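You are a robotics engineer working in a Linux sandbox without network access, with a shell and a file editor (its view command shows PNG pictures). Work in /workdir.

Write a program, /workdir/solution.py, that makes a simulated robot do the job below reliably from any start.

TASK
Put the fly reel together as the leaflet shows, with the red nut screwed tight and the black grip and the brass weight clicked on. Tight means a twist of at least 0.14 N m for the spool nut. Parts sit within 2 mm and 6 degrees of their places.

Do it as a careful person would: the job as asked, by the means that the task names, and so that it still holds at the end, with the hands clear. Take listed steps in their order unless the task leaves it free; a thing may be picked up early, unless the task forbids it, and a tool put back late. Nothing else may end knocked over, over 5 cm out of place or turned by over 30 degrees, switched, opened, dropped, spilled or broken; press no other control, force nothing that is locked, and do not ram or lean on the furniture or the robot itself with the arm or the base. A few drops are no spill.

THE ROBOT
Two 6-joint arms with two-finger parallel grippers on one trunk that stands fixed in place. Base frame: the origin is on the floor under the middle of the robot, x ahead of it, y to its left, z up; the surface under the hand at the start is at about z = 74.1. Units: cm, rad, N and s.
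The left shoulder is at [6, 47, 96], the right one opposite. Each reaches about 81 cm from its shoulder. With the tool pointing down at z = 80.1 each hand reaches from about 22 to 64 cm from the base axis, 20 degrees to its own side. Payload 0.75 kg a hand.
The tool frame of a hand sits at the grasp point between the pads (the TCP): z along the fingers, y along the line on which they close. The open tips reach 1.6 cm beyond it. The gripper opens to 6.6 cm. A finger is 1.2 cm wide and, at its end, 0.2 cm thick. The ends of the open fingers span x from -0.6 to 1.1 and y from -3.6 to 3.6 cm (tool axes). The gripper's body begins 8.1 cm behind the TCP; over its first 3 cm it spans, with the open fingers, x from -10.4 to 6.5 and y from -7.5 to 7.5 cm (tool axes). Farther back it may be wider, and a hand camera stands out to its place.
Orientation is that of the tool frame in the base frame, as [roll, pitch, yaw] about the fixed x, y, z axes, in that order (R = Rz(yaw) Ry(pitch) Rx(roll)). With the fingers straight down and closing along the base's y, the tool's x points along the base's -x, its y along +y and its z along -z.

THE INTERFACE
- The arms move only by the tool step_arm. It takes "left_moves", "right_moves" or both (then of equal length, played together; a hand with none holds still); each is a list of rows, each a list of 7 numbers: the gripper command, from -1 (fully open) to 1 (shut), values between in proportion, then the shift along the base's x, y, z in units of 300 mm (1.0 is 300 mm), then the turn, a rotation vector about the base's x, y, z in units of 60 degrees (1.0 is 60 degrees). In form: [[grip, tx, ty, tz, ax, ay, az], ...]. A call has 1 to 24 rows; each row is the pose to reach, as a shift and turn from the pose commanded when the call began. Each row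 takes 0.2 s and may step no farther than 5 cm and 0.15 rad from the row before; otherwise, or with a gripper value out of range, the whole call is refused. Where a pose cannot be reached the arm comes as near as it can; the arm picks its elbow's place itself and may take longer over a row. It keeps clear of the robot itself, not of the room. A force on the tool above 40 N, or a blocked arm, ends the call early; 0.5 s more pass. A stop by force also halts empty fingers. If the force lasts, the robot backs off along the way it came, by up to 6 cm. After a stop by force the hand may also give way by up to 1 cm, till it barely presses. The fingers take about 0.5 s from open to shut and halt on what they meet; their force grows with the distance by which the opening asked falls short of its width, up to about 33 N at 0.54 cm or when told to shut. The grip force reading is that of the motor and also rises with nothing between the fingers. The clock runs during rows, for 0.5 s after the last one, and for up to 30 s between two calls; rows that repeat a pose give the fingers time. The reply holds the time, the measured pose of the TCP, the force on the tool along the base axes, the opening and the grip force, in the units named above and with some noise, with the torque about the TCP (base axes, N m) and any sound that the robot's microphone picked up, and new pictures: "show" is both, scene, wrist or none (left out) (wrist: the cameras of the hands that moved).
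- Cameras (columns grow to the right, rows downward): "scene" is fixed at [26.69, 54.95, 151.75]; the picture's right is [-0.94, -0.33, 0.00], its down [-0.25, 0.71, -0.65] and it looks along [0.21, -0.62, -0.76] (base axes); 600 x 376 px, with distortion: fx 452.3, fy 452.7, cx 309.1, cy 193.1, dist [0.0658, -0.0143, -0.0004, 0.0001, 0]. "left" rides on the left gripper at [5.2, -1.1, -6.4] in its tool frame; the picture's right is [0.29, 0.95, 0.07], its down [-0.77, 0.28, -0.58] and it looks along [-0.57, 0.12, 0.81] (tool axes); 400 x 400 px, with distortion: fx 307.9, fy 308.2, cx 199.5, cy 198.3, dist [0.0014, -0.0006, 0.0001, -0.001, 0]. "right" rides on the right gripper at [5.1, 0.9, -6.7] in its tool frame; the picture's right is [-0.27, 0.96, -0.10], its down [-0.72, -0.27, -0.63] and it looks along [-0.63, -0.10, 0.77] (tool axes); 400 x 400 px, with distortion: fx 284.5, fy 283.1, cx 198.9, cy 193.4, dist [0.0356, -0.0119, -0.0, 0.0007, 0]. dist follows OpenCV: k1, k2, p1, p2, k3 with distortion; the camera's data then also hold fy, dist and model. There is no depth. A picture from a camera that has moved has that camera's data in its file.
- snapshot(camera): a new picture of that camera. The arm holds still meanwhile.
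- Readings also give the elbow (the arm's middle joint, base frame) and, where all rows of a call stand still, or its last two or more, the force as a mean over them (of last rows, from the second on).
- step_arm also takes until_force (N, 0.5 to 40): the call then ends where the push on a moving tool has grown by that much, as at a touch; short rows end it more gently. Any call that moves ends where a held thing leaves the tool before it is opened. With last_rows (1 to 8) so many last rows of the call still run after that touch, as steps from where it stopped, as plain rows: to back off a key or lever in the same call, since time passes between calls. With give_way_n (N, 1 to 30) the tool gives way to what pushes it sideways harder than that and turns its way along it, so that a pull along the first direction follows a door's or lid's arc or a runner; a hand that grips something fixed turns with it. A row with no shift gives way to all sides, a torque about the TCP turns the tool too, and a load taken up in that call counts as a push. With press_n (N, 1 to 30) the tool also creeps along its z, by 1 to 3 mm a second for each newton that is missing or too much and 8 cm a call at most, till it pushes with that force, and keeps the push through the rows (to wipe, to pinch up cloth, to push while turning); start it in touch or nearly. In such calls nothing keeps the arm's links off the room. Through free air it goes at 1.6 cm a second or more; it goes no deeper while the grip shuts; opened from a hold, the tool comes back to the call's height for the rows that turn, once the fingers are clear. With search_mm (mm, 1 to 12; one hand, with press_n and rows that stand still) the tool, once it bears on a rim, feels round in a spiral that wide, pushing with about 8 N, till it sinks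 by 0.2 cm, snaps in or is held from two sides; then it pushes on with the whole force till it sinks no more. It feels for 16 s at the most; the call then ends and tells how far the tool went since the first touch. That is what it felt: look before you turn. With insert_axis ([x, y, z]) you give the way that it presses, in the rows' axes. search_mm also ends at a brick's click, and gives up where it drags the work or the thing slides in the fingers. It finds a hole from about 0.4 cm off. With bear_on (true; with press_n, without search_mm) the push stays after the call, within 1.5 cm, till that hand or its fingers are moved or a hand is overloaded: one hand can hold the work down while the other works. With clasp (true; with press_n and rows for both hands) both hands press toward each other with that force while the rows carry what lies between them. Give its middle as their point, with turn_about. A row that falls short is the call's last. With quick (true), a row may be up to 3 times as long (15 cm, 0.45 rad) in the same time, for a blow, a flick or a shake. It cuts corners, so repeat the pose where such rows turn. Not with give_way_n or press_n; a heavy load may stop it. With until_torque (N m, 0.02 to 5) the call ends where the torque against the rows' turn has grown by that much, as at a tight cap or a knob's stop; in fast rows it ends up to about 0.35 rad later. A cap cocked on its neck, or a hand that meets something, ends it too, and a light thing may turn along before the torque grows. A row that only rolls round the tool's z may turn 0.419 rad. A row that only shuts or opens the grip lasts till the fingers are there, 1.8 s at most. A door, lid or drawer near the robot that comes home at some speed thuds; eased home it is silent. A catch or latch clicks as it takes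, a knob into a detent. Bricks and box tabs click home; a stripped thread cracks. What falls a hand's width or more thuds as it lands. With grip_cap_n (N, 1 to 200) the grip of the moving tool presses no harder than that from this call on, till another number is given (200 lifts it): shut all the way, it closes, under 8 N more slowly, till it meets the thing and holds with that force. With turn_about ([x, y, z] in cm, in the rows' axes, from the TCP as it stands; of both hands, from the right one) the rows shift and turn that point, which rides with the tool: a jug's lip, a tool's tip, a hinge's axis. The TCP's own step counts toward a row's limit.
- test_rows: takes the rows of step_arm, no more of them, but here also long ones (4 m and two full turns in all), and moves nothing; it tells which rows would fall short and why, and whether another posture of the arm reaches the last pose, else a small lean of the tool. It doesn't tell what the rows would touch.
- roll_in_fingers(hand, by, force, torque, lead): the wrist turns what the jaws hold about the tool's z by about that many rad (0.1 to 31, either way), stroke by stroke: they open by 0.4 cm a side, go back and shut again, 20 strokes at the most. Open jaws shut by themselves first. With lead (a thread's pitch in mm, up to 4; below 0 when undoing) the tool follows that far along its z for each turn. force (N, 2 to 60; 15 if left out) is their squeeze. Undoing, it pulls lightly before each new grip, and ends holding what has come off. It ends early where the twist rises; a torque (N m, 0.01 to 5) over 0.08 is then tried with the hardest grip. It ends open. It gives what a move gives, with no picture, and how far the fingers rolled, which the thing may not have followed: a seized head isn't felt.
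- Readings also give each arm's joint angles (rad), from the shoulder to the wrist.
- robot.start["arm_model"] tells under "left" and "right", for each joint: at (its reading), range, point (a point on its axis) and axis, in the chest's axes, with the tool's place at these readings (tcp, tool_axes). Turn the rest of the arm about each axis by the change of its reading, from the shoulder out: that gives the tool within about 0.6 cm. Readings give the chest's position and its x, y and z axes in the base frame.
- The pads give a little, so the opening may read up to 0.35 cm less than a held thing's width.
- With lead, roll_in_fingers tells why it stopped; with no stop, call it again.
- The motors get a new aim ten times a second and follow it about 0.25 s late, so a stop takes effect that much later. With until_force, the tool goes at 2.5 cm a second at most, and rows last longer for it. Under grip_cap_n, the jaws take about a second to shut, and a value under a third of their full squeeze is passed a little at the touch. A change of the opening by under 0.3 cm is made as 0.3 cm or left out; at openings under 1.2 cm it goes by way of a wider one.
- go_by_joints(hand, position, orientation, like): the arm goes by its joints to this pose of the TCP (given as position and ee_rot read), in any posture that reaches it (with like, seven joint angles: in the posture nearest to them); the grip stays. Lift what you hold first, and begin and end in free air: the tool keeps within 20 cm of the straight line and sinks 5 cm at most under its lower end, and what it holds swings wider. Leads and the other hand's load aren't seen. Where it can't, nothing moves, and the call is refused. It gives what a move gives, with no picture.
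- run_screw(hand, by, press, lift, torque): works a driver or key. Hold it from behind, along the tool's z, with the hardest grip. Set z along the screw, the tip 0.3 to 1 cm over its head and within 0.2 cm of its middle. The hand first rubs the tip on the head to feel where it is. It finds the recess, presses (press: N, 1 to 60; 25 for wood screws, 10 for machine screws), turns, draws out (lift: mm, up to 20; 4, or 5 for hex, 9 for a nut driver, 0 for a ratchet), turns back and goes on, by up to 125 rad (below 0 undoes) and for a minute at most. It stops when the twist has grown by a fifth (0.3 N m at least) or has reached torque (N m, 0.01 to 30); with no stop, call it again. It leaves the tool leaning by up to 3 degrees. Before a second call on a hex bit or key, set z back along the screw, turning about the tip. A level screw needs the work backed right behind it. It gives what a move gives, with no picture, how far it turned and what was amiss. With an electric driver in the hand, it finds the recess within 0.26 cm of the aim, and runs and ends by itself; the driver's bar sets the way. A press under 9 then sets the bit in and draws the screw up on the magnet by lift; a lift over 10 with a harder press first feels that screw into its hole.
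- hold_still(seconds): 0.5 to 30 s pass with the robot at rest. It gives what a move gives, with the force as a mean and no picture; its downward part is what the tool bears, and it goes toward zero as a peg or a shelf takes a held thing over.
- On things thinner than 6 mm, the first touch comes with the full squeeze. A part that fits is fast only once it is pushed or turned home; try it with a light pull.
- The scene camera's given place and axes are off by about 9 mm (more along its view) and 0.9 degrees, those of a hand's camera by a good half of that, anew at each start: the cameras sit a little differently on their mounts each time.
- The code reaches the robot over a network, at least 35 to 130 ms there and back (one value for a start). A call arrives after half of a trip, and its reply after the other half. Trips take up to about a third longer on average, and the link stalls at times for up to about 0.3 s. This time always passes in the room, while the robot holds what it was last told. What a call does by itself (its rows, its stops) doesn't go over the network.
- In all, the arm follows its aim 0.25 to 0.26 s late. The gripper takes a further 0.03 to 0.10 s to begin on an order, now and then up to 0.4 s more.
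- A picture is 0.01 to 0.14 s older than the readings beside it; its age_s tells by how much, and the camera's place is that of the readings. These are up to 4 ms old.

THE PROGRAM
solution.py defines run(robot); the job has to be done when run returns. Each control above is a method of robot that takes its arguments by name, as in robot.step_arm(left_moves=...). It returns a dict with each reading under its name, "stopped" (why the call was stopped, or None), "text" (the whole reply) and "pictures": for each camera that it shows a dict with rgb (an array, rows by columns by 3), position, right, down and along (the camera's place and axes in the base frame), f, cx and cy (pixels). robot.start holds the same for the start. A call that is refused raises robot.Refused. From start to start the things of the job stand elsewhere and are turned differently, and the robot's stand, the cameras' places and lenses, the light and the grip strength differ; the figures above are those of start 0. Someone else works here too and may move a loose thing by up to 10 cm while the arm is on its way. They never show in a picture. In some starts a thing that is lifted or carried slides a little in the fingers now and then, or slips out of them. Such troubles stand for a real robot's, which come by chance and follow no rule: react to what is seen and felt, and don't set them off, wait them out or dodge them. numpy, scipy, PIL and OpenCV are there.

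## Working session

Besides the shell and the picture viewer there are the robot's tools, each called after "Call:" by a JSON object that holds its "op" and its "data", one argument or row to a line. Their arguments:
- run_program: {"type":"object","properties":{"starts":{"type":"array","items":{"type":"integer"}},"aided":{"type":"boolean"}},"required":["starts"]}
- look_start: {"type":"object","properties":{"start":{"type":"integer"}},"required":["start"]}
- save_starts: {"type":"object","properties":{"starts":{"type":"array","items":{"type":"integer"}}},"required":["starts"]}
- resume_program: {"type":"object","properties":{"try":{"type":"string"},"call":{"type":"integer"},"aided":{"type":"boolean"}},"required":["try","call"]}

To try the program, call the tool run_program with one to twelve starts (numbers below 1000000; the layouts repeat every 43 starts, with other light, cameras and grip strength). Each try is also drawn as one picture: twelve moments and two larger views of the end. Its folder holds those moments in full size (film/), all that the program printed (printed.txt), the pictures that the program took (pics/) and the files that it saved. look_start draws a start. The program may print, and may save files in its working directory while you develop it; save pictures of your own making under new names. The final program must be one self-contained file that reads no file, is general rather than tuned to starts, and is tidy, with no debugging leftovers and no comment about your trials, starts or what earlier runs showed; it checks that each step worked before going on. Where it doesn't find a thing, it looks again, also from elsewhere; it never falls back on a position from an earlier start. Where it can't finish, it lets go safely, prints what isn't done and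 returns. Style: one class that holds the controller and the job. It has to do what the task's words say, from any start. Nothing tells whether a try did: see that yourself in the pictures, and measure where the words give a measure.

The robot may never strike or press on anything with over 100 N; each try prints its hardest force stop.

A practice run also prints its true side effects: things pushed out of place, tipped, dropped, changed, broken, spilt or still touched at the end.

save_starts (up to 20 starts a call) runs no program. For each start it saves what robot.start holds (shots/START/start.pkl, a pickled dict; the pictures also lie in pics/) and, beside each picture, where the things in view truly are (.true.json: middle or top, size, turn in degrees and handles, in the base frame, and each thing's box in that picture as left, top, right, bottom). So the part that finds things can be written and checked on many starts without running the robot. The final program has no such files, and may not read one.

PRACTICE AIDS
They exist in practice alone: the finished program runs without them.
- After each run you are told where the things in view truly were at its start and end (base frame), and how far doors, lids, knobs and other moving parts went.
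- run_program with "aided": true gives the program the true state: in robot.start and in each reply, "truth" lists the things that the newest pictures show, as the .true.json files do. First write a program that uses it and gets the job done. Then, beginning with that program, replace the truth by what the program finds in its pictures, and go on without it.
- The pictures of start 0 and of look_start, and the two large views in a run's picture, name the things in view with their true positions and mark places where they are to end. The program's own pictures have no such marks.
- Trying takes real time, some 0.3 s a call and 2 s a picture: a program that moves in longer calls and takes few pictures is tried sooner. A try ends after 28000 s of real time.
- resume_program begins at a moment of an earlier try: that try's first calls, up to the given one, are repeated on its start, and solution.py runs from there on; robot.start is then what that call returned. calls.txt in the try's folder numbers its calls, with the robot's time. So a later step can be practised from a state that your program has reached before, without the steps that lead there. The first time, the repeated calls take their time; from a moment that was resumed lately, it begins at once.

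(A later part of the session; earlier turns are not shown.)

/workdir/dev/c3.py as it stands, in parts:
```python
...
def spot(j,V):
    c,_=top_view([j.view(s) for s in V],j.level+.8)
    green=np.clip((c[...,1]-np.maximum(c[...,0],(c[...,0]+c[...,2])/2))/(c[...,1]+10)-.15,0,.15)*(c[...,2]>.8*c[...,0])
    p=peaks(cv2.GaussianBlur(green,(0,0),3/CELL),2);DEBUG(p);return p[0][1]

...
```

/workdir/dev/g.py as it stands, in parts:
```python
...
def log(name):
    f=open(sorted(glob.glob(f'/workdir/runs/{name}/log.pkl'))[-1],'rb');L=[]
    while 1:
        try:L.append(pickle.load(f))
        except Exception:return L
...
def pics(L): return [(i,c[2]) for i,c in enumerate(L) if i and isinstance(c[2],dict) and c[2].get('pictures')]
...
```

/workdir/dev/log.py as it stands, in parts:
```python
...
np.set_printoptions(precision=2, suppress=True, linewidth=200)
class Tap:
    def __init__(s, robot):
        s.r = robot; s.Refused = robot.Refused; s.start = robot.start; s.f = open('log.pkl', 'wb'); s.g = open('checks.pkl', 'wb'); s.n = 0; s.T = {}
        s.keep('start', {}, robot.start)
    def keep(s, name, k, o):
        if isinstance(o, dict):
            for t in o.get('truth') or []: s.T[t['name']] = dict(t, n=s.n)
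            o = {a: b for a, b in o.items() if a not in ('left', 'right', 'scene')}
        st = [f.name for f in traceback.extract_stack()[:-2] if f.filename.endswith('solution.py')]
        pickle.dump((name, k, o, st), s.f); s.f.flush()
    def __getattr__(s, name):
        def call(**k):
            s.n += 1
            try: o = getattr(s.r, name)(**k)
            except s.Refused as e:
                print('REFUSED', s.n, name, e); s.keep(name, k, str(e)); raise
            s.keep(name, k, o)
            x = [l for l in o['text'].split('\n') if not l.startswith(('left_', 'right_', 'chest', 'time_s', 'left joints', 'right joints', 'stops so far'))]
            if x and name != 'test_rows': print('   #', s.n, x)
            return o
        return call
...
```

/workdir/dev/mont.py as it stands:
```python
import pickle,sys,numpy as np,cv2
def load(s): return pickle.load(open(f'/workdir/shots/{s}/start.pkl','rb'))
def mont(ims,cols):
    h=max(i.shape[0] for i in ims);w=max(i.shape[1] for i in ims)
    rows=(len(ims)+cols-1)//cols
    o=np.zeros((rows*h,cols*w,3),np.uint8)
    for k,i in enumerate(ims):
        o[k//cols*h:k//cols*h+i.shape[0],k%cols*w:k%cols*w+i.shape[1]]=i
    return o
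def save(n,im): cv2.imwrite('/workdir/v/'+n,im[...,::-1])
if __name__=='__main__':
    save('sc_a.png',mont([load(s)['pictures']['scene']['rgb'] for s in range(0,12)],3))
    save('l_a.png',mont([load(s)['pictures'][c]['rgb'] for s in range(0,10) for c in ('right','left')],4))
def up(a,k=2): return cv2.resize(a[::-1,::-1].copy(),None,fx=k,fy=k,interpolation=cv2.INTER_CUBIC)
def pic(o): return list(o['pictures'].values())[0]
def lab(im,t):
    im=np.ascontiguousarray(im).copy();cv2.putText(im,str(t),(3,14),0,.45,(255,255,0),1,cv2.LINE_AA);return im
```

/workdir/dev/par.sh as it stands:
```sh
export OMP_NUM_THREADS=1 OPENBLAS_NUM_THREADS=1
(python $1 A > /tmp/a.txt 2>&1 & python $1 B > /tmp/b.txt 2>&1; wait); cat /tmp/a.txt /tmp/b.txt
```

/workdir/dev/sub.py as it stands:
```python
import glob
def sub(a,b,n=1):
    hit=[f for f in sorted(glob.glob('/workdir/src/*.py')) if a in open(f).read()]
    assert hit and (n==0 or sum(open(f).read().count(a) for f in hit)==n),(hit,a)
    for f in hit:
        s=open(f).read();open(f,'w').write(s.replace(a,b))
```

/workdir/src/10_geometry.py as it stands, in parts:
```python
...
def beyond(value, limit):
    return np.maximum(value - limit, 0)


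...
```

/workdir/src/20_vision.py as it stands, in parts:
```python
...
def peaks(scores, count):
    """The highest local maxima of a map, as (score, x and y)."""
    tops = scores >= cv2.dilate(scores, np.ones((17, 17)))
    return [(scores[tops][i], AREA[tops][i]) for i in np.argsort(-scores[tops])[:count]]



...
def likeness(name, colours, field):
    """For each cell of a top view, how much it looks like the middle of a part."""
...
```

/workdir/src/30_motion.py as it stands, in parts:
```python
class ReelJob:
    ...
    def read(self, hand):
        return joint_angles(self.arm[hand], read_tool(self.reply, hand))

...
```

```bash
        """Run the nut down its thread, stroke by stroke, until it is tight; the open fingers are around it."""
        for _ in range(14):
            self.jaws[hand] = 4.4
            self.twist(hand, -2.6 - self.joints(hand)[5], show="wrist")
            self.track("spool", [self.shot(hand)], turn=True)
            height = np.clip(point(inv(self.seat("nut")) @ self.places["nut"])[2], 0, 0.6)
            self.places["nut"] = shift(*point(self.seat("nut", height)))
            yaw = heading(-self.tool(hand)[:, 0])
            self.line(hand, pose(hand_turn(yaw, 0), point(self.places["nut"], z=SHAPES["nut"]["hold"])) @ inv(PINCH))
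            self.grasp(hand, "nut")
            tight = self.stroke(hand)
            self.release(hand)
            if tight:
                return
        raise RuntimeError("the nut does not come tight")

E
cat > ../src/60_job.py <<'E'
    # ------------------------------------------------------------ the job

    def survey(self):
        """Calibrate cameras and arms, and find everything on the table."""
        shots = self.scan()
        for hand in HANDS:
            self.fit_mount(hand, [shot for shot in shots if shot["hand"] == hand])
        guess = self.places["frame"] = greenest([self.view(shot) for shot in shots], self.level)
        self.sightings, self.misfit = [], 0.0
        for shot in shots:
            if trace(self.view(shot), SHAPES["frame"], guess)[3] > 0.6:
                self.sight(shot)
        for hand in HANDS[::-1]:
            visited = []
            for _ in range(8):
                vantages = self.vantages(hand, point(self.places["frame"]), 22)
                apart = [norm((vantages["q"] - q) * (1, 1, 0.7, 1, 1, 0.4), axis=1) for q in [self.joints(hand), *visited]]
                self.sight(self.look_from(hand, vantages, 0.25 * apart[0] - np.min(apart, axis=0) * bool(visited)))
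                visited.append(self.joints(hand))
        if len(self.sightings) < 8:
            raise RuntimeError("the frame was not seen well enough")
        self.review()
        self.take_stock(self.scan() if self.sightings[-1]["stay"] else shots)
        self.review()
        DEBUG('survey', self.misfit, len(self.sightings), check=("frame", self.places["frame"]))

    def place_frame(self):
        """Move the frame to where both hands reach it well, unless it is there already."""
        costs = self.free_spots("frame", point(self.places["frame"]))[1]
        DEBUG('station', costs[-1], costs.min())
        if costs[-1] > costs.min() + 1.5 + self.setbacks:
            self.move("frame")
            self.find_reel()

    def put_on(self, name):
        """Take a loose part and leave it on its peg."""
        hand, (_, _, tip, home) = self.fetch(name), PEGS[name]
        if name == "nut":
            self.start_nut(hand)
        else:
            self.thread(hand, {"bearing": tip - home - 0.7, "grip": 0.4, "weight": 0.15}.get(name, 0.15))
        if name in PUSH_FITS:
            self.press(hand, self.holding_at(hand, self.seat(name)), 19)
        self.release(hand)
        self.withdraw(hand)

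    def fit(self, name):
        """Bring a part home on its peg, and see that it is."""
        height = self.gauge(name) if self.setbacks else None
        if height is None:
            self.put_on(name)
            height = self.gauge(name)
        if height is not None and name == "nut":
            hand = HANDS[self.reaches(point(self.seat(name))).argmin()]
            yaw = heading(point(self.seat(name)) - self.arm[hand]["shoulder"]) + 2.6
            tool = pose(hand_turn(yaw, 0), point(self.seat(name, height + 1))) @ inv(PINCH)
            self.jaws[hand] = 4.4
            self.travel(hand, shift(z=4) @ tool)
            self.line(hand, tool)
            self.tighten(hand)
            self.withdraw(hand)
            height = self.gauge(name)
        if height is not None and name in PUSH_FITS:
            self.push_home(name, height)
            height = self.gauge(name)
        if height is None or height > 0.25:
            raise RuntimeError(f"the {name} is not home")
        self.built.append(name)

    def let_go(self):
        """Leave whatever a hand holds safely on the table, and draw the hands back from it."""
        for hand in HANDS:
            self.settle(hand)
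            if hand in self.held and self.reply[hand + "_grip_width"] < 0.4:
                del self.held[hand]
            if hand in self.held:
                name, grasp = self.held[hand]
                self.line(hand, shift(z=beyond(self.level + 8, point(self.tool(hand) @ grasp)[2])) @ self.tool(hand))
                tool = self.tool(hand)
                foot = underside(SHAPES[name], tool @ grasp)
                spots, costs = self.free_spots(name, np.r_[foot[:2], self.level])
                tools = pose(np.eye(3), spots - foot) @ tool
                self.set_down(hand, tools[(costs + self.awkwardness(hand, tools, WIDE, name)).argmin()])
            elif self.tool(hand)[2, 3] < self.level + 9:
                self.set_jaws(hand, self.reply[hand + "_grip_width"] + 1.2)
                self.withdraw(hand)

    def attempt(self, step, *names):
        """Do a step, and after a setback tidy up and try again; tells whether it worked in the end."""
        for self.setbacks in range(6):
            try:
                if self.setbacks:
                    self.let_go()
                    if step != self.survey:
                        self.find_reel()
                step(*names)
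                return True
            except (RuntimeError, self.robot.Refused) as trouble:
                print(f"Setback: {trouble}.")
        return False

    def run(self):
        for hand in HANDS:
            self.settle(hand)
        if self.attempt(self.survey) and self.attempt(self.place_frame):
            for name in PEGS:
                DEBUG('=====', name, state=self)
                if not self.attempt(self.fit, name):
                    break
        for step in self.let_go, *(lambda hand=hand: self.travel(hand, PARKED[hand]) for hand in HANDS):
            try:
                step()
            except (RuntimeError, self.robot.Refused) as trouble:
                print(f"While clearing the hands: {trouble}.")
        missing = [name for name in PEGS if name not in self.built]
        print("Not done: " + ", ".join(missing) if missing else "The reel is put together.")


def run(robot):
    ReelJob(robot).run()
E
python - <<'E'
import sys;sys.path.insert(0,'/workdir/dev')
from sub import sub
sub('''        "weight": ("spool", -3.6, 3.1, 2.4)}
''','''        "weight": ("spool", -3.6, 3.1, 2.4)}
PUSH_FITS = ("bearing", "grip", "weight")
''')
s=open('/workdir/dev/log.py').read()
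s=s.replace("_run = run\n",'''NM={'frame':'reel frame','washer':'cork washer','gear':'click gear','bearing':'ball bearing','spool':'line spool','nut':'spool nut','grip':'crank grip','weight':'counterweight'}
TAP=[None]
def DEBUG(*a, keep=None, check=None, state=None):
    tap=TAP[0]
    if keep is not None: return
    a=list(a)
    if state is not None:
        d={k:v for k,v in state.__dict__.items() if k not in('robot','reply','sightings')}
        pickle.dump(d,open('state_%d.pkl'%tap.n,'wb')); a+=['t',state.reply.get('time_s'),'cpu',time.process_time()]
    if check is not None and check[1] is not None:
        n,P=check;t=tap.T.get(NM[n]);c=point(P,0,.75*(n=='frame'),SHAPES[n]['height']/2)
        pickle.dump(('check',dict(n=tap.n,what=a[:1],name=n,place=P),None,[]),tap.g);tap.g.flush()
        if t: a+=['| TRUE'+'?'*(tap.n-t['n']>3),n,c-t['centre'],'tilt %.0f/%d'%(np.degrees(np.arccos(np.clip(P[2,2],-1,1))),t['tilt'])]+['dyaw %.0f'%np.degrees(wrap(heading(P[:,0])-np.radians(t['yaw'])))]*(n in('frame','spool'))
        else: a+=['| at',n,c,'tilt %.0f'%np.degrees(np.arccos(np.clip(P[2,2],-1,1)))]
    print(tap.n,*[('%.2f'%x if isinstance(x,(float,np.floating)) else np.array(x) if isinstance(x,list) and x and not isinstance(x[0],list) else x) for x in a])
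_run = run
''').replace("tap = Tap(robot);","tap = TAP[0] = Tap(robot);").replace("s.T[t['name']] = t","s.T[t['name']] = dict(t, n=s.n)").replace("s.n = 0;","s.g = open('checks.pkl', 'wb'); s.n = 0;")
open('/workdir/dev/log.py','w').write(s)
s=open('/workdir/dev/g.py').read()
s=s.replace("def DEBUG(*a,keep=None):","def DEBUG(*a,keep=None,check=None,state=None):")
open('/workdir/dev/g.py','w').write(s)
E
cat > d2.py <<'E'
from g import *
for n in pick():
    j,S,L=job(n);j.__dict__.update(pickle.load(open(f'/tmp/{n}.pkl','rb')));j.level=j.places['frame'][2,3];T={}
    for s in S[:18]:T.update(s['truth'])
    x=j.sightings[0];F=j.view([s for s in S if s['i']==x['i']][0])['camera']@x['seen'];S=S[:18]
    F=j.places['frame']=match(SHAPES['frame'],F,[j.view(s) for s in S],.3,.2,turn=True)[1];off=point(F,y=.75)-[*T['frame']['centre'][:2],T['frame']['foot_top_z'][0]]
    o=[n[9:]];det=j.detect
    def detect(k,*a):
        Q=det(k,*a);sh=SHAPES[k];ok=lambda p,r=1:norm((p-off-T[k]['centre'])[:2])<r;sp,fits=KEPT[0]
        o.append('| %s %s%.2f/%.2f %d'%(k[:3],'' if ok(middle(sh,Q)) else 'BAD ',max([f[0] for f in sp if ok(f[1],1.5)],default=0),max([f[0] for f in sp if not ok(f[1],1.5)],default=0),round(Q[2,2])));return Q
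    j.detect=detect;t=time.time();j.take_stock(S);print(*o,'%.0f'%(time.time()-t),flush=True)
    del j.robot,j.detect;pickle.dump(j.__dict__,open(f'/tmp/{n}_S.pkl','wb'))
E
sh par.sh d2.py
```

```text
22 | spo 0.85/0.22 1 | gea 0.64/0.36 1 | was 0.58/0.26 1 | nut 0.74/-0.00 1 | bea 0.64/0.35 1 | wei 0.61/0.31 1 | gri 0.62/0.56 0 17
0 | spo 0.79/0.22 1 | gea 0.70/0.33 1 | was 0.60/0.29 1 | nut 0.78/-0.13 1 | bea 0.67/0.35 1 | wei 0.74/0.18 1 | gri 0.77/0.68 0 17
7 | spo 0.85/0.23 1 | gea 0.69/0.30 1 | was 0.52/0.26 1 | nut 0.77/-0.01 1 | bea 0.54/0.34 1 | wei 0.66/0.21 1 | gri BAD 0.72/0.87 0 17
14 | spo 0.75/0.21 1 | gea 0.65/0.30 1 | was 0.41/0.28 1 | nut 0.54/-0.02 1 | bea 0.57/0.36 1 | wei 0.62/0.25 1 | gri BAD 0.73/0.81 0 18
18 | spo 0.82/0.21 1 | gea 0.73/0.34 1 | was 0.61/0.28 1 | nut 0.73/0.04 1 | bea 0.76/0.38 1 | wei 0.71/0.21 1 | gri BAD 0.64/0.74 0 17
28 | spo 0.81/0.24 1 | gea 0.70/0.38 1 | was 0.61/0.33 1 | nut 0.62/0.05 1 | bea 0.65/0.39 1 | wei 0.74/0.32 1 | gri BAD 0.68/0.83 0 17
32 | spo 0.79/0.24 1 | gea 0.60/0.37 1 | was 0.64/0.32 1 | nut 0.79/0.11 -1 | bea 0.76/0.36 1 | wei 0.55/0.24 1 | gri 0.78/0.76 0 17
38 | spo 0.80/0.19 1 | gea 0.66/0.30 1 | was 0.48/0.25 1 | nut 0.77/-0.18 1 | bea 0.78/0.33 1 | wei 0.45/0.28 1 | gri BAD 0.67/0.84 0 17
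5 | spo 0.78/0.22 1 | gea 0.69/0.30 1 | was 0.52/0.28 1 | nut 0.79/-0.03 1 | bea 0.75/0.47 1 | wei 0.80/0.30 1 | gri 0.62/0.58 0 17
10 | spo 0.82/0.25 1 | gea 0.49/0.30 1 | was 0.51/0.29 1 | nut 0.75/-0.08 1 | bea 0.67/0.48 1 | wei 0.75/0.32 1 | gri 0.77/0.86 0 17
17 | spo 0.77/0.27 1 | gea 0.55/0.34 1 | was 0.44/0.31 1 | nut 0.80/0.00 1 | bea 0.77/0.44 1 | wei 0.66/0.22 1 | gri 0.78/0.65 0 18
23 | spo 0.84/0.24 1 | gea 0.70/0.35 1 | was 0.56/0.32 1 | nut 0.75/0.10 1 | bea 0.72/0.48 1 | wei 0.74/0.38 1 | gri BAD 0.76/0.77 0 17
30 | spo 0.80/0.21 1 | gea 0.66/0.30 1 | was 0.55/0.28 1 | nut 0.72/-0.10 1 | bea 0.65/0.33 1 | wei 0.75/0.25 1 | gri 0.59/0.45 0 17
36 | spo 0.76/0.24 1 | gea 0.64/0.31 1 | was 0.52/0.25 1 | nut 0.63/0.02 1 | bea 0.61/0.30 1 | wei 0.41/0.25 1 | gri 0.88/0.84 0 18
```

```bash
cd /workdir/dev && (python d2.py 019_start7 019_start14 019_start18 > /tmp/a.txt & python d2.py 019_start28 018_start38 019_start23 >/tmp/b.txt; wait); grep -h ' grip\| gear\|washer' /tmp/a.txt /tmp/b.txt
```

```text
   gear [[0.69, 0.77, 39.26, 12.56, 75.03, 1.0], [0.52, 0.76, 39.26, 12.56, 75.03, 1.0]]
   washer [[0.52, 0.74, 32.96, 11.94, 74.88, 1.0], [0.44, 0.75, 32.96, 11.94, 74.88, 1.0], [0.33, 0.74, 32.96, 11.94, 74.88, 1.0]]
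   grip [[0.8, 0.35, 26.94, -54.8, 74.89, 0.07], [0.86, 0.29, 16.11, 49.72, 75.86, 0.07], [0.79, 0.34, 15.22, 36.23, 74.59, 0.08]]
   gear [[0.65, 0.74, 46.65, 29.2, 76.64, 1.0], [0.5, 0.75, 46.66, 29.2, 76.63, 1.0]]
   washer [[0.41, 0.49, 40.18, 28.1, 76.35, 1.0], [0.33, 0.49, 40.18, 28.1, 76.35, 1.0], [0.28, 0.49, 40.19, 28.1, 76.35, 1.0]]
   grip [[0.75, 0.33, 16.82, 0.91, 76.38, 0.06], [0.78, 0.28, 16.84, 1.36, 75.79, 0.06], [0.79, 0.24, 16.9, -20.45, 77.18, 0.06]]
   gear [[0.73, 0.83, 42.18, 3.65, 75.42, 1.0], [0.6, 0.83, 42.18, 3.66, 75.4, 1.0]]
   washer [[0.61, 0.78, 36.04, 4.7, 75.26, 1.0], [0.57, 0.79, 36.04, 4.7, 75.25, 1.0], [0.44, 0.79, 36.04, 4.7, 75.25, 1.0]]
   grip [[0.73, 0.25, 15.96, -36.66, 76.1, 0.07], [0.71, 0.26, 15.96, -35.09, 76.11, 0.07], [0.74, 0.23, 15.92, -39.08, 75.72, 0.07]]
   gear [[0.7, 0.76, 38.74, 25.79, 75.97, 1.0], [0.55, 0.76, 38.74, 25.79, 75.98, 1.0]]
   washer [[0.61, 0.7, 32.07, 25.88, 75.93, 1.0], [0.53, 0.71, 32.07, 25.88, 75.92, 1.0]]
   grip [[0.83, 0.34, 16.45, -40.14, 76.74, 0.06], [0.82, 0.3, 16.36, -40.72, 75.35, 0.06], [0.8, 0.29, 26.38, -51.21, 76.02, 0.07]]
   gear [[0.66, 0.67, 49.11, 19.01, 76.97, 1.0], [0.47, 0.65, 49.12, 19.01, 76.97, 1.0]]
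   washer [[0.48, 0.67, 42.17, 18.31, 76.87, 1.0], [0.44, 0.66, 42.17, 18.31, 76.87, 1.0], [0.34, 0.64, 42.19, 18.31, 76.85, 1.0]]
   grip [[0.8, 0.32, 24.74, -51.85, 77.72, 0.07], [0.84, 0.27, 24.96, -52.97, 76.7, 0.07], [0.81, 0.17, 26.19, 22.23, 78.26, 1.0]]
   gear [[0.7, 0.83, 41.73, 4.06, 76.78, 1.0], [0.58, 0.84, 41.74, 4.06, 76.79, 1.0]]
   washer [[0.56, 0.74, 47.66, 1.97, 76.96, 1.0], [0.52, 0.74, 47.67, 1.97, 76.94, 1.0]]
   grip [[0.77, 0.42, 37.52, 48.49, 75.91, 0.07], [0.73, 0.42, 36.34, 48.62, 75.89, 0.07], [0.75, 0.36, 37.3, 47.68, 77.16, 0.07]]
```

```bash
cd /workdir/dev && python - <<'E'
from sub import sub
sub('''                score -= 0.25 * sum(other''','''                score -= 0.5 * beyond(18, spot[0]) + 0.1 * beyond(abs(spot[1]), 44)
                score -= 0.25 * sum(other''')
sub('peaks(likeness(name, *maps[z]), 50)','peaks(likeness(name, *maps[z]), 100)')
sub('scores += 0.7 * cv2.GaussianBlur(dark','scores = 0.5 * scores + cv2.GaussianBlur(dark')
E
sh par.sh d2.py | awk -F'|' '{print $1,$NF}'; cd ..; cat > mk.sh <<'E'
cat src/*.py "$@" dev/log.py > solution.py; python -c "import solution"
E
sh mk.sh
```

```text
22   gri 0.56/0.35 0 19
0   gri 0.87/0.81 0 20
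7   gri 0.73/0.48 0 21
14   gri 0.84/0.76 0 20
18   gri 0.66/0.35 0 19
28   gri BAD 0.71/0.77 0 19
32   gri 0.89/0.60 0 18
38   gri BAD 0.68/0.85 1 19
5   gri 0.73/0.55 0 19
10   gri 0.91/0.46 0 19
17   gri 0.83/0.44 0 19
23   gri 0.86/0.48 0 18
30   gri 0.69/0.34 0 18
36   gri 0.98/0.80 0 19
```

Call:
{"op": "run_program", "data": {
  "starts": [0,5],
  "aided": true
}}

```text
start 0: the program ran to its end; ended at 628 s after 237 calls; force stops 0; side effects: none; picture: runs/020_start0/film.png
truly, at the start (base frame, cm): reel frame middle [44.9, 1.4, 77.3], turned -84.0 degrees; cork washer middle [35.3, 19.2, 76.1], turned 86.0 degrees; click gear middle [42.1, 19.8, 76.2], turned -71.0 degrees; ball bearing middle [44.4, 25.9, 75.0], turned -127.0 degrees; line spool middle [53.2, -19.7, 76.5], turned 49.0 degrees; spool nut middle [56.0, -7.2, 75.1], turned 98.0 degrees; crank grip middle [39.0, -25.0, 75.3], turned -121.0 degrees; counterweight middle [34.7, -24.5, 75.0], turned 35.0 degrees; washer rest middle [41.7, 20.2, 75.2], turned 96.0 degrees; rubber work mat middle [43.6, 1.3, 74.3], turned -84.0 degrees
truly, at the end (base frame, cm): reel frame middle [36.9, 3.7, 77.3], turned -84.0 degrees; cork washer middle [36.1, 3.7, 75.0], turned 87.0 degrees; click gear middle [42.1, 19.8, 76.2], turned -71.0 degrees; line spool middle [53.2, -19.7, 76.5], turned 49.0 degrees; spool nut middle [56.0, -7.2, 75.1], turned 98.0 degrees; crank grip middle [38.6, -24.8, 75.2], turned 162.0 degrees; counterweight middle [34.7, -24.5, 75.0], turned 35.0 degrees; washer rest middle [41.7, 20.2, 75.2], turned 96.0 degrees
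/0 dyaw 0
182 gauge gear 0.23 [ 0.02 -0.08  1.76] [-0.44  0.13] 0.00 | TRUE gear [ -5.64 -15.77   1.25] tilt 0/0
202 leaflet 178 254
202 mat 0.42
202 rest 0.62
202 spool [[0.77, 0.78, 53.82, -19.18, 76.42, 1.0]]
202 | TRUE spool [ 0.62  0.52 -0.08] tilt 0/0 dyaw 1
202 gear [[0.31, 0.29, 44.4, 25.95, 75.62, 1.0], [0.29, 0.25, 19.51, 27.37, 75.17, 1.0], [0.29, 0.24, 19.64, 27.55, 76.47, 1.0]]
202 | TRUE gear [ 2.3   6.15 -0.58] tilt 0/0
202 nut [[0.76, 0.75, 56.55, -6.62, 75.07, 1.0], [0.59, 0.75, 56.51, -6.61, 75.08, 1.0]]
202 | TRUE nut [ 0.55  0.58 -0.03] tilt 0/0
202 bearing [[0.26, 0.47, 33.33, 21.45, 75.53, 0.03], [0.26, 0.45, 39.85, 20.39, 75.03, -0.0], [0.25, 0.37, 18.87, -14.2, 76.82, 0.0]]
202 | TRUE bearing [-11.07  -4.45   0.53] tilt 89/0
202 weight [[0.71, 0.73, 35.35, -24.05, 74.94, 1.0], [0.52, 0.28, 42.48, 20.03, 75.75, 1.0]]
202 | TRUE weight [ 0.65  0.45 -0.06] tilt 0/0
202 grip [[0.88, 0.6, 39.3, -24.4, 75.07, 0.07], [0.96, 0.28, 39.36, 20.43, 75.37, 0.07], [0.76, 0.22, 39.84, 21.05, 76.37, 0.07]]
202 | TRUE grip [ 0.7   0.4  -0.13] tilt 86/85
205 locate gear 0.20 | TRUE gear [ 2.06  5.92 -1.17] tilt 0/0
Setback: the gear is not where it seemed to be.
209 track frame 0.77 [0.99 0.98] [ 0.02 -0.07  0.01] | TRUE frame [0.41 0.37 0.24] tilt 0/0 dyaw 0
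211 track frame 0.80 [0.95 0.97] [ 0.02  0.06 -0.02] | TRUE frame [0.43 0.43 0.23] tilt 1/0 dyaw 0
211 gauge gear 0.25 [-0.07 -0.07  0.51] [-0.3   0.04] 0.00 | TRUE gear [ -5.59 -15.69  -0.02] tilt 0/0
230 leaflet 436 504
230 mat 0.43
230 rest 0.62
230 spool [[0.74, 0.76, 53.85, -19.21, 76.45, 1.0]]
230 | TRUE spool [ 0.65  0.49 -0.05] tilt 1/0 dyaw 1
230 gear [[0.32, 0.26, 34.49, 18.21, 75.01, 1.0], [0.28, 0.27, 34.38, 18.06, 75.25, 1.0], [0.29, 0.23, 49.79, 20.29, 74.74, 1.0]]
230 | TRUE gear [-7.61 -1.59 -1.19] tilt 0/0
230 nut [[0.76, 0.77, 56.58, -6.64, 74.98, 1.0]]
230 | TRUE nut [ 0.58  0.56 -0.12] tilt 0/0
230 bearing [[0.67, 0.68, 44.67, 26.36, 75.03, 1.0]]
230 | TRUE bearing [0.27 0.46 0.03] tilt 0/0
230 weight [[0.73, 0.76, 35.32, -24.09, 74.93, 1.0], [0.54, 0.24, 42.38, 20.03, 75.6, 1.0]]
230 | TRUE weight [ 0.62  0.41 -0.07] tilt 0/0
230 grip [[0.85, 0.52, 39.3, -24.49, 75.0, 0.07], [0.96, 0.2, 39.89, 20.27, 76.1, 0.07], [0.79, 0.19, 39.79, 19.73, 76.39, 0.07]]
230 | TRUE grip [ 0.7   0.31 -0.2 ] tilt 86/85
233 locate gear 0.20 | TRUE gear [-7.65 -1.2  -1.49] tilt 0/0
Setback: the gear is not where it seemed to be.
Not done: gear, bearing, spool, nut, grip, weight
cpu 142 calls 237

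start 5: the program ran to its end; ended at 730 s after 359 calls; force stops 1, the hardest at 40 N; side effects: none; picture: runs/020_start5/film.png
truly, at the start (base frame, cm): reel frame middle [36.2, -8.0, 77.5], turned -88.0 degrees; cork washer middle [27.6, 7.9, 76.3], turned -78.0 degrees; click gear middle [34.1, 8.7, 76.4], turned -85.0 degrees; ball bearing middle [30.2, 14.2, 75.2], turned -7.0 degrees; line spool middle [41.4, -24.6, 76.7], turned 32.0 degrees; spool nut middle [26.6, -8.1, 75.3], turned -52.0 degrees; crank grip middle [40.9, -33.7, 75.4], turned 83.0 degrees; counterweight middle [29.0, -34.0, 75.2], turned -147.0 degrees; washer rest middle [34.1, 8.7, 75.4], turned 95.0 degrees; rubber work mat middle [35.0, -8.1, 74.5], turned -88.0 degrees; fly reel leaflet middle [60.5, -7.9, 87.6], turned -91.0 degrees
truly, at the end (base frame, cm): reel frame middle [37.2, -3.8, 77.5], turned -88.0 degrees; cork washer middle [36.5, -3.8, 75.2], turned -107.0 degrees; click gear middle [36.5, -3.8, 75.6], turned -115.0 degrees; ball bearing middle [36.5, -3.8, 76.5], turned -6.0 degrees; line spool middle [36.4, -3.8, 78.1], turned -87.0 degrees; spool nut middle [29.0, -10.8, 75.9], turned 30.0 degrees; crank grip middle [41.2, -33.7, 75.4], turned 8.0 degrees; counterweight middle [29.0, -34.0, 75.2], turned -147.0 degrees; washer rest middle [34.0, 8.9, 75.4], turned 95.0 degrees; rubber work mat middle [35.0, -8.1, 74.5], turned -88.0 degrees; fly reel leaflet middle [60.5, -7.9, 87.6], turned -91.0 degrees
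[1.   0.99] [ 0.03  0.   -0.01] | TRUE spool [ 0.34 -0.15 -0.1 ] tilt 0/0 dyaw -0
319 track spool 0.87 [0.94 0.93] [-0.03  0.01  0.02] | TRUE spool [ 0.32 -0.14 -0.08] tilt 0/0 dyaw -0
319 gauge nut 0.08 [0.25 0.3  0.2 ] [-0.2   0.15] 0.57 | TRUE nut [8.03 6.63 4.61] tilt 0/84
322 locate nut 0.47 | TRUE nut [ 0.25 -0.13 -0.1 ] tilt 88/84
322 plan nut inf left [28.25 -9.86 75.57] [ 0.68 -0.73 -0.04] [36.91 -4.14 81.77] [ 0. -0. -1.]
322 move nut 2.69 right [ 28.67 -10.31  76.94] [ 0.47 -0.5  -0.72] [ 30.14 -18.2   76.39] [-0.48  0.51 -0.72]
323 track nut 0.63 [1.] [0.03 0.01 0.08] | TRUE nut [ 0.28 -0.12 -0.03] tilt 88/84
   # 324 ["right hand out of reach, approached as far as the arm can: row 5 (row 5: the arm would meet the robot's body; short by 0.6 cm and 0.0 rad)"]
Setback: the right arm stopped (it fell short).
331 track spool 0.81 [0.99 0.99] [ 0.03 -0.01  0.  ] | TRUE spool [ 0.34 -0.15 -0.08] tilt 0/0 dyaw -0
333 track spool 0.85 [0.97 0.93] [ 0.   -0.    0.02] | TRUE spool [ 0.34 -0.15 -0.06] tilt 0/0 dyaw -0
333 gauge nut 0.18 [-0.02 -0.16  0.51] [-0.24 -0.02] 0.57 | TRUE nut [7.59 6.86 4.94] tilt 0/84
336 locate nut 0.54 | TRUE nut [ 0.27 -0.14 -0.14] tilt 88/84
336 plan nut inf left [28.25 -9.89 75.53] [ 0.69 -0.72 -0.03] [36.95 -4.15 81.79] [ 0. -0. -1.]
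336 move nut 2.96 right [ 28.67 -10.33  76.89] [ 0.48 -0.5  -0.72] [ 30.15 -18.19  76.39] [-0.48  0.5  -0.72]
   # 337 ["right hand out of reach, approached as far as the arm can: row 11 (row 11: the arm would meet the robot's body; short by 0.3 cm and 0.07 rad)"]
Setback: the right arm stopped (it fell short).
344 track spool 0.81 [1.   0.99] [-0.   -0.01 -0.03] | TRUE spool [ 0.34 -0.16 -0.09] tilt 0/0 dyaw -0
346 track spool 0.85 [0.96 0.88] [-0.01  0.01  0.  ] | TRUE spool [ 0.33 -0.15 -0.09] tilt 0/0 dyaw -0
346 gauge nut 0.21 [-0.19 -0.25  1.02] [ 0.37 -1.84] 0.57 | TRUE nut [7.49 7.   5.43] tilt 2/84
349 locate nut 0.59 | TRUE nut [ 0.28 -0.13 -0.11] tilt 88/84
349 plan nut inf left [28.3  -9.84 75.56] [ 0.67 -0.74 -0.04] [36.93 -4.16 81.76] [ 0. -0. -1.]
349 move nut 3.47 right [ 28.71 -10.29  76.93] [ 0.47 -0.51 -0.72] [ 37.06 -15.98  76.39] [-0.47  0.52 -0.72]
351 track nut 0.61 [1.] [0.02 0.03 0.07] | TRUE nut [ 0.31 -0.09 -0.03] tilt 88/84
   # 352 ["right hand out of reach, approached as far as the arm can: row 5 (row 5: the arm would meet the robot's body; short by 0.6 cm and 0.0 rad)"]
Setback: the right arm stopped (it fell short).
Not done: nut, grip, weight
cpu 90 calls 359
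```

```bash
cd /workdir && python - <<'E'
s=open('/workdir/dev/log.py').read()
s=s.replace("class Tap:","import builtins\ndef print(*a):\n    with open('debug.txt','a') as f: builtins.print(*a,file=f)\n    if str(a[0]).startswith(('Not done','The reel','cpu')): builtins.print(*a)\nclass Tap:")
open('/workdir/dev/log.py','w').write(s)
E
grep -v ' frame left\| frame right' runs/020_start0/printed.txt | cut -c1-190 | sed -n 20,95p
```

```text
48 move frame 2.16 left [44.58  1.87 79.85] [ 0.15 -0.15 -0.98] [36.76  3.93 79.85] [ 0.15 -0.15 -0.98]
49 track frame 0.79 [0.74] [-0.02  0.02  0.01] | TRUE frame [0.41 0.57 0.22] tilt 0/0 dyaw 0
50 track frame 0.81 [0.74 0.65] [ 0.01 -0.02  0.01] | TRUE frame [0.42 0.54 0.24] tilt 0/0 dyaw 0
51 track frame 0.83 [0.65 0.56] [ 0.01 -0.02  0.03] | TRUE frame [0.42 0.52 0.26] tilt 0/0 dyaw 0
53 pick [ 0.1  -0.09  0.14]
54 grasp frame 0.71 32.30
56 inspect frame 0.84 0.84 [-0.01  0.    0.02] [ 0.33  0.14 -0.07] | TRUE frame [0.51 0.41 0.19] tilt 0/0 dyaw 0
58 lower 1.65 [ 0.03  0.01 -0.04] [ 3.2 -4.1  2.4]
59 lower 1.44 [0.01 0.01 0.16] [-1.   2.4  2.7]
60 lower 1.24 [0.   0.   0.05] [-1.3  1.6  4.7]
61 lower 1.03 [ 0.   -0.01  0.25] [-1.2  0.   6.1]
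62 lower 0.82 [ 0.   -0.01  0.44] [-5.1  6.5  9.1]
67 track frame 0.79 [1. 1.] [-0.01  0.03 -0.08] | TRUE frame [0.44 0.41 0.18] tilt 0/0 dyaw 0
67 ===== washer t 208.50 cpu 52.17
69 locate washer 0.83 | TRUE washer [ 0.35  0.46 -0.08] tilt 0/0
69 plan washer 5.64 left [35.38 19.66 77.37] [-0. -0. -1.] [36.42  4.02 76.53] [-0. -0. -1.]
71 track washer 0.87 [1.] [ 0.01 -0.07  0.12] | TRUE washer [0.36 0.39 0.04] tilt 0/0
72 track washer 0.82 [1. 1.] [-0.03  0.01 -0.08] | TRUE washer [ 0.34  0.4  -0.03] tilt 0/0
73 track washer 0.66 [1. 1.] [0.12 0.02 0.17] | TRUE washer [0.46 0.42 0.14] tilt 1/0
74 pick [ 0.01 -0.03 -0.05]
75 grasp washer 4.45 33.10
77 inspect washer 0.73 0.77 [-0.05  0.01  0.04] [ 2.79 -0.23  0.09] | TRUE washer [0.49 0.4  0.01] tilt 3/0
77 track frame 0.78 [0.48] [ 0.01 -0.06  0.08] | TRUE frame [0.46 0.35 0.26] tilt 0/0 dyaw 0
78 inspect washer 0.77 0.77 [-0.01  0.    0.02] [ 0.5  -0.15  0.03] | TRUE washer [ 0.48  0.44 -0.02] tilt 1/3
78 track frame 0.81 [0.46] [-0.03  0.01 -0.02] | TRUE frame [0.43 0.35 0.24] tilt 0/0 dyaw 0
80 lower 5.21 [-0.   -0.02 -0.14] [ 2.5 -3.8  2.9]
81 lower 4.92 [-0.01 -0.01 -0.04] [ 1.9 -3.1  4. ]
82 lower 4.63 [-0.05  0.05 -0.18] [-9.1 14.3  0.5]
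83 lower 4.34 [-0.04 -0.02 -0.09] [-2.3  3.5  3.2]
84 lower 4.06 [-0.05  0.02 -0.03] [ 4.1 -7.7  1.7]
85 lower 3.77 [-0.01  0.03 -0.08] [-6.6 10.4  2. ]
86 lower 3.48 [ 0.08 -0.11  0.11] [0.1 0.1 3.3]
87 lower 3.19 [ 0.03 -0.01 -0.11] [-6.1  8.4  1.8]
88 lower 2.90 [ 0.07 -0.02  0.18] [-1.2  1.5  2.2]
89 lower 2.61 [ 0.01 -0.03 -0.09] [ 0.5 -0.8  4.2]
90 lower 2.32 [ 0.01 -0.1   0.13] [ 0.6 -1.   2.8]
91 lower 2.03 [ 0.03  0.02 -0.13] [-3.2  4.5  2.1]
92 lower 1.74 [-0.03  0.02 -0.03] [-6.7 10.9  2.3]
93 lower 1.45 [-0.04 -0.04  0.02] [ 0.8 -1.4  3.8]
94 lower 1.16 [ 0.   -0.02 -0.12] [-4.1  8.1  3.5]
95 lower 0.87 [ 0.04 -0.08  0.06] [ 2.7 -3.8  2.9]
96 lower 0.58 [-0.02 -0.03 -0.07] [-6.9  9.3  2.4]
97 lower 0.29 [-0.07  0.02 -0.19] [-9.1 12.3  2.9]
98 lower 0.00 [-0.07  0.02  0.1 ] [-3.1  3.2  2.7]
103 track frame 0.78 [0.92 0.97] [-0.09  0.06 -0.05] | TRUE frame [0.43 0.41 0.19] tilt 0/0 dyaw 0
103 gauge washer 0.86 [-0.04  0.   -0.21] [0.31 0.13] 0.00 | TRUE washer [ 0.48  0.37 -0.02] tilt 0/0
103 ===== gear t 261.00 cpu 54.72
105 locate gear 0.33 | TRUE gear [ 0.33  0.45 -0.01] tilt 1/0
Setback: the gear is not where it seemed to be.
109 track frame 0.77 [1. 1.] [-0.02 -0.03 -0.03] | TRUE frame [0.41 0.38 0.16] tilt 0/0 dyaw 0
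111 track frame 0.78 [0.95 0.97] [0.04 0.03 0.05] | TRUE frame [0.45 0.41 0.21] tilt 0/0 dyaw 0
111 gauge gear 0.27 [0.04 0.05 0.61] [ 0.75 -0.16] 0.00 | TRUE gear [ -5.44 -15.82   0.07] tilt 1/0
130 leaflet 255 316
130 mat 0.42
130 rest 0.62
130 spool [[0.78, 0.76, 53.81, -19.19, 76.45, 1.0]]
130 | TRUE spool [ 0.61  0.51 -0.05] tilt 0/0 dyaw 1
130 gear [[0.43, 0.8, 42.39, 20.25, 76.36, 1.0], [0.34, 0.76, 42.42, 20.26, 76.27, 1.0], [0.31, 0.24, 35.45, -25.35, 74.99, 1.0]]
130 | TRUE gear [0.29 0.45 0.16] tilt 0/0
130 nut [[0.75, 0.75, 56.73, -6.64, 74.79, 1.0]]
130 | TRUE nut [ 0.73  0.56 -0.31] tilt 0/0
130 bearing [[0.7, 0.68, 44.71, 26.43, 74.91, 1.0]]
130 | TRUE bearing [ 0.31  0.53 -0.09] tilt 0/0
130 weight [[0.72, 0.75, 35.31, -24.07, 74.91, 1.0]]
130 | TRUE weight [ 0.61  0.43 -0.09] tilt 0/0
130 grip [[0.88, 0.58, 39.25, -24.45, 75.02, 0.07], [0.75, 0.58, 39.21, -24.43, 75.12, 0.07]]
130 | TRUE grip [ 0.65  0.35 -0.18] tilt 86/85
133 locate gear 0.53 | TRUE gear [ 0.35  0.43 -0.06] tilt 1/0
133 plan gear 4.25 left [42.15 20.23 77.47] [ 0.01  0.   -1.  ] [36.32  4.01 76.99] [-0. -0. -1.]
135 track gear 0.18 [1.] [0.1  0.01 0.35] | TRUE gear [0.45 0.44 0.29] tilt 1/0
Setback: the gear is not where it was.
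141 track frame 0.77 [1. 1.] [-0.01  0.   -0.08] | TRUE frame [0.44 0.41 0.12] tilt 1/0 dyaw 0
143 track frame 0.79 [0.96 0.91] [0.02 0.01 0.06] | TRUE frame [0.46 0.42 0.19] tilt 0/0 dyaw 0
143 gauge gear 0.20 [-0.13 -0.06  0.91] [-0.83  0.26] 0.00 | TRUE gear [ -5.57 -15.64   0.35] tilt 1/0
145 locate gear 0.17 | TRUE gear [0.35 0.44 0.03] tilt 0/0
Setback: the gear is not where it seemed to be.
```

```bash
cd /workdir && grep -v ' frame left\| frame right\| lower ' runs/020_start5/printed.txt | cut -c1-170 | sed -n 19,125p; cd dev; cat > show2.py <<'E'
from g import *
# usage: show2.py run calls...   (wrist pictures of those calls)
L=log(sys.argv[1]);ims=[]
for a in sys.argv[2:]:
    lo,hi=(list(map(int,a.split('-')))*2)[:2]
    for i,o in pics(L):
        if lo<=i<=hi:ims.append(lab(pic(o)['rgb'],i))
save('s.png',mont(ims,min(4,len(ims))))
E
python show2.py 020_start0 73 78 104-105 132-135 144-145
```

```text
44 survey 25.79 21 | TRUE frame [ 0.27 -0.18  0.03] tilt 0/0 dyaw -0
44 station 4.68 1.16
44 move frame 1.17 right [35.86 -8.45 79.84] [ 0. -0. -1.] [37.08 -4.37 80.03] [ 0. -0. -1.]
47 track frame 0.82 [0.55] [0.02 0.08 0.04] | TRUE frame [ 0.28 -0.11  0.08] tilt 0/0 dyaw -0
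48 track frame 0.80 [0.55 0.45] [-0.01 -0.04  0.  ] | TRUE frame [ 0.28 -0.15  0.08] tilt 0/0 dyaw -0
49 track frame 0.81 [0.45 0.38] [ 0.02 -0.03 -0.  ] | TRUE frame [ 0.29 -0.18  0.07] tilt 0/0 dyaw -0
50 pick [ 0.07 -0.1  -0.04]
51 grasp frame 0.68 32.60
53 inspect frame 0.79 0.79 [-0.01 -0.01 -0.01] [ 0.29  0.23 -0.  ] | TRUE frame [ 0.33 -0.17  0.07] tilt 0/0 dyaw -0
65 track frame 0.85 [0.99 1.  ] [-0.02  0.01 -0.03] | TRUE frame [ 0.29 -0.11  0.02] tilt 0/0 dyaw -0
65 ===== washer t 202.90 cpu 54.37
67 locate washer 0.75 | TRUE washer [ 0.4  -0.02 -0.08] tilt 1/0
67 plan washer 6.72 left [27.59  7.88 77.54] [ 0.1  0.  -1. ] [36.57 -3.72 76.53] [ 0.1  -0.05 -0.99]
70 track washer 0.83 [1.] [-0.1  -0.12 -0.04] | TRUE washer [ 0.29 -0.15 -0.12] tilt 1/0
71 track washer 0.83 [1. 1.] [ 0. -0.  0.] | TRUE washer [ 0.3  -0.15 -0.12] tilt 1/0
72 track washer 0.76 [1. 1.] [0.01 0.01 0.01] | TRUE washer [ 0.3  -0.14 -0.12] tilt 1/0
74 pick [-0.04  0.05 -0.13]
75 grasp washer 4.37 32.70
77 inspect washer 0.86 0.87 [ 0.08 -0.01 -0.04] [ 3.85 -0.1   0.56] | TRUE washer [ 0.38 -0.19 -0.34] tilt 4/1
77 track frame 0.81 [0.62] [-0.04 -0.02  0.01] | TRUE frame [ 0.25 -0.13  0.03] tilt 0/0 dyaw 0
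78 inspect washer 0.86 0.87 [-0.  0. -0.] [ 0.41 -0.05  0.08] | TRUE washer [ 0.34 -0.2  -0.3 ] tilt 1/5
78 track frame 0.84 [0.59] [-0.02 -0.01  0.01] | TRUE frame [ 0.23 -0.14  0.03] tilt 0/0 dyaw 0
103 track frame 0.76 [0.96 0.98] [-0.    0.04  0.01] | TRUE frame [ 0.23 -0.1   0.05] tilt 0/0 dyaw -0
103 gauge washer 0.89 [ 0.01  0.03 -0.21] [0.11 0.72] 0.00 | TRUE washer [ 0.22 -0.14 -0.16] tilt 1/0
103 ===== gear t 265.40 cpu 57.05
105 locate gear 0.43 | TRUE gear [ 0.2  -0.08 -0.13] tilt 0/0
105 plan gear 5.75 left [34.29  8.63 77.63] [ 0.19 -0.11 -0.98] [36.88 -3.92 77.05] [ 0.11 -0.19 -0.98]
106 track gear 0.65 [1.] [-0.24  0.09  0.3 ] | TRUE gear [-0.05  0.02  0.17] tilt 0/0
107 track gear 0.64 [1. 1.] [ 0.18 -0.09 -0.28] | TRUE gear [ 0.13 -0.08 -0.11] tilt 0/0
108 track gear 0.60 [1. 1.] [ 0.02 -0.01 -0.04] | TRUE gear [ 0.15 -0.09 -0.14] tilt 0/0
109 pick [-0.03 -0.07  0.07]
110 grasp gear 3.57 33.00
112 inspect gear 0.56 0.59 [ 0.01 -0.   -0.02] [ 1.08 -0.16 -0.22] | TRUE gear [ 0.22 -0.05 -0.16] tilt 1/1
112 track frame 0.77 [0.72] [ 0.01  0.02 -0.02] | TRUE frame [ 0.24 -0.07  0.03] tilt 0/0 dyaw 0
113 inspect gear 0.58 0.58 [-0.   -0.   -0.01] [ 0.04 -0.07 -0.01] | TRUE gear [ 0.21 -0.1  -0.08] tilt 1/0
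113 track frame 0.78 [0.68] [-0.    0.01 -0.01] | TRUE frame [ 0.23 -0.06  0.02] tilt 0/0 dyaw 0
136 track frame 0.79 [0.91 0.95] [ 0.04 -0.05  0.04] | TRUE frame [ 0.27 -0.11  0.06] tilt 0/0 dyaw 0
136 gauge gear 0.49 [-0.07 -0.   -0.1 ] [-0.51  1.53] 0.00 | TRUE gear [ 0.22 -0.16 -0.09] tilt 2/0
136 ===== bearing t 317.70 cpu 59.47
139 locate bearing 0.70 | TRUE bearing [ 0.41 -0.09 -0.03] tilt 0/0
139 plan bearing inf left [30.33 14.11 76.52] [ 0.  0. -1.] [37.2  -3.93 77.91] [ 0.  0. -1.]
139 move bearing 1.65 left [30.76 13.86 76.52] [-0.  0. -1.] [28.91  0.35 76.79] [ 0. -0. -1.]
141 track bearing 0.82 [1.] [-0.3   0.06  0.32] | TRUE bearing [ 0.12 -0.03  0.29] tilt 0/0
142 track bearing 0.78 [1. 1.] [ 0.07 -0.09 -0.29] | TRUE bearing [ 0.18 -0.12 -0.01] tilt 0/0
143 track bearing 0.85 [1. 1.] [-0.08  0.07  0.17] | TRUE bearing [ 0.11 -0.05  0.16] tilt 0/0
145 pick [-0.04  0.11 -0.09]
146 grasp bearing 1.67 32.90
148 inspect bearing 0.87 0.88 [-0.01 -0.02  0.04] [ 0.58 -0.07  0.01] | TRUE bearing [ 0.17 -0.02  0.08] tilt 1/0
160 locate bearing 0.70 | TRUE bearing [ 0.2  -0.16 -0.07] tilt 0/0
160 plan bearing 1.89 right [28.97  0.07 76.48] [ 0. -0. -1.] [37.   -4.2  77.91] [ 0. -0. -1.]
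162 track bearing 0.84 [1.] [0.07 0.15 0.33] | TRUE bearing [ 0.27 -0.01  0.26] tilt 0/0
163 track bearing 0.80 [1. 1.] [ 0.01 -0.04 -0.22] | TRUE bearing [ 0.28 -0.05  0.04] tilt 0/0
164 track bearing 0.84 [1. 1.] [-0.    0.04  0.08] | TRUE bearing [ 0.28 -0.    0.11] tilt 0/0
165 pick [ 0.01 -0.08 -0.01]
166 grasp bearing 1.63 32.70
168 inspect bearing 0.64 0.66 [ 0.02  0.01 -0.07] [0.01 0.14 0.  ] | TRUE bearing [ 0.33 -0.1  -0.04] tilt 0/0
168 track frame 0.81 [0.43] [ 0.03 -0.01  0.02] | TRUE frame [ 0.3  -0.12  0.08] tilt 0/0 dyaw 0
169 inspect bearing 0.74 0.73 [ 0.01  0.   -0.03] [0.05 0.13 0.  ] | TRUE bearing [ 0.31 -0.15 -0.01] tilt 0/0
169 track frame 0.80 [0.4] [-0.02 -0.01  0.  ] | TRUE frame [ 0.28 -0.13  0.08] tilt 0/0 dyaw 0
175 press 7.00 [-0.06 -0.04  3.55] [-0.6 -1.7 10.2]
176 press 11.00 [-0.05 -0.03  3.54] [ 3.2  2.3 16.3]
177 press 15.00 [-0.05 -0.03  3.46] [-0.1 -1.2 16.8]
178 press 19.00 [-0.04 -0.04  3.1 ] [ 2.5  1.8 16.6]
179 press 19.00 [-0.08 -0.04  2.96] [-0.4 -2.2 16.7]
184 track frame 0.83 [0.93 0.99] [-0.06 -0.03 -0.03] | TRUE frame [ 0.32 -0.16  0.05] tilt 0/0 dyaw -1
184 gauge bearing 0.77 [0.02 0.   2.87] [-1.21 -1.28] 0.00 | TRUE bearing [ 0.27 -0.13 -0.07] tilt 2/3
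186 track frame 0.82 [0.49] [0.   0.   0.02] | TRUE frame [ 0.32 -0.15  0.08] tilt 0/0 dyaw -1
192 press 7.00 [ 0.03 -0.01  2.8 ] [-4.7 -8.   7.6]
193 press 11.00 [0.04 0.03 2.71] [ 4.4  4.3 15.3]
194 press 15.00 [0.02 0.01 2.49] [ 5.6  8.  15.8]
195 press 15.00 [-0.01 -0.01  2.4 ] [-0.3 -3.1 14.7]
196 press 19.00 [-0.    0.    2.17] [ 6.6  6.4 17.2]
197 press 19.00 [-0.01 -0.02  1.64] [ 4.4  6.7 16. ]
198 press 19.00 [-0.   -0.04  1.05] [ 4.4  4.3 15.6]
199 press 19.00 [-0.03 -0.03  0.37] [ 6.2  7.9 14.9]
200 press 19.00 [-0.03 -0.04 -0.27] [ 7.5  8.7 16.1]
201 press 19.00 [-0.02 -0.04 -0.31] [ 6.9  9.4 25.5]
202 press 23.00 [-0.02 -0.04 -0.32] [ 5.8  7.7 29. ]
203 press 27.00 [-0.04 -0.04 -0.33] [ 0.1 -1.7 32.2]
   # 204 ['stopped in row 2 (right hand): the force on the tool passed its limit at 40 N (the readings are from after the stop); the commanded pose is now the measured on
Setback: the right arm stopped (stopped in row 2 (right hand): the force on the tool passed its limit at 40 N (the readings are from after the stop); the commanded pose i
211 track frame 0.86 [0.98 0.96] [-0.07 -0.05 -0.04] | TRUE frame [ 0.26 -0.1   0.03] tilt 0/0 dyaw -1
213 track frame 0.85 [0.99 0.96] [-0.    0.02  0.  ] | TRUE frame [ 0.26 -0.08  0.03] tilt 0/0 dyaw -1
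213 gauge bearing 0.50 [ 0.05 -0.1  -0.48] [-0.19 -1.16] 0.00 | TRUE bearing [ 0.2  -0.17 -0.45] tilt 1/0
215 track frame 0.78 [0.4] [ 0.06 -0.    0.06] | TRUE frame [ 0.31 -0.08  0.09] tilt 0/0 dyaw -1
219 press 7.00 [ 0.02 -0.06 -0.31] [ -7.5 -11.5  11.9]
220 press 11.00 [ 0.02 -0.05 -0.31] [-1.6 -4.4 15.5]
221 press 15.00 [ 0.02 -0.05 -0.32] [-3.6 -8.4 20.8]
222 press 19.00 [ 0.01 -0.05 -0.32] [ 5.3  2.1 21.6]
223 press 23.00 [ 0.   -0.05 -0.32] [ 7.2  8.3 25.3]
224 press 27.00 [ 0.   -0.05 -0.32] [ 7.3  7.7 28.1]
225 press 31.00 [ 0.01 -0.06 -0.34] [11.7 12.9 33.3]
230 track frame 0.83 [0.99 0.96] [-0.08 -0.05 -0.04] | TRUE frame [ 0.33 -0.13  0.05] tilt 0/0 dyaw -1
230 gauge bearing 0.65 [ 0.03  0.   -0.19] [-0.27  0.46] 0.00 | TRUE bearing [ 0.28 -0.19 -0.13] tilt 1/0
230 ===== spool t 473.70 cpu 67.78
232 locate spool 0.84 | TRUE spool [ 0.12 -0.2  -0.14] tilt 0/0 dyaw 0
232 plan spool 0.11 right [ 41.77 -24.66  78.66] [-0. -0. -1.] [36.77 -4.34 80.2 ] [ 0. -0. -1.]
233 track frame 0.78 [0.68] [-0.03  0.06  0.03] | TRUE frame [ 0.3  -0.08  0.09] tilt 0/0 dyaw -1
234 track spool 0.84 [0.78] [ 0.04 -0.    0.06] | TRUE spool [ 0.16 -0.2  -0.07] tilt 0/0 dyaw 0
235 track spool 0.84 [0.78 0.74] [ 0.    0.03 -0.03] | TRUE spool [ 0.16 -0.17 -0.1 ] tilt 0/0 dyaw 0
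236 track spool 0.82 [0.74 0.66] [-0.01  0.01  0.  ] | TRUE spool [ 0.15 -0.15 -0.1 ] tilt 0/0 dyaw 0
236 pick [-0.04 -0.03 -0.04]
237 grasp spool 3.00 32.80
239 inspect spool 0.84 0.84 [-0.01  0.02  0.01] [ 0.01 -0.3   0.  ] | TRUE spool [ 0.36 -0.18 -0.03] tilt 0/1 dyaw -0
240 inspect spool 0.83 0.83 [ 0.  0. -0.] [ 0.   -0.04  0.  ] | TRUE spool [ 0.32 -0.16 -0.09] tilt 0/0 dyaw -0
262 track frame 0.80 [0.44 0.45] [ 0.04  0.03 -0.14] | TRUE frame [ 0.35 -0.15 -0.05] tilt 0/0 dyaw 0
262 gauge spool 0.84 [-0.01 -0.07 -0.01] [ 0.15 -0.08] 0.00 | TRUE spool [ 0.33 -0.17 -0.11] tilt 0/0 dyaw -0
```

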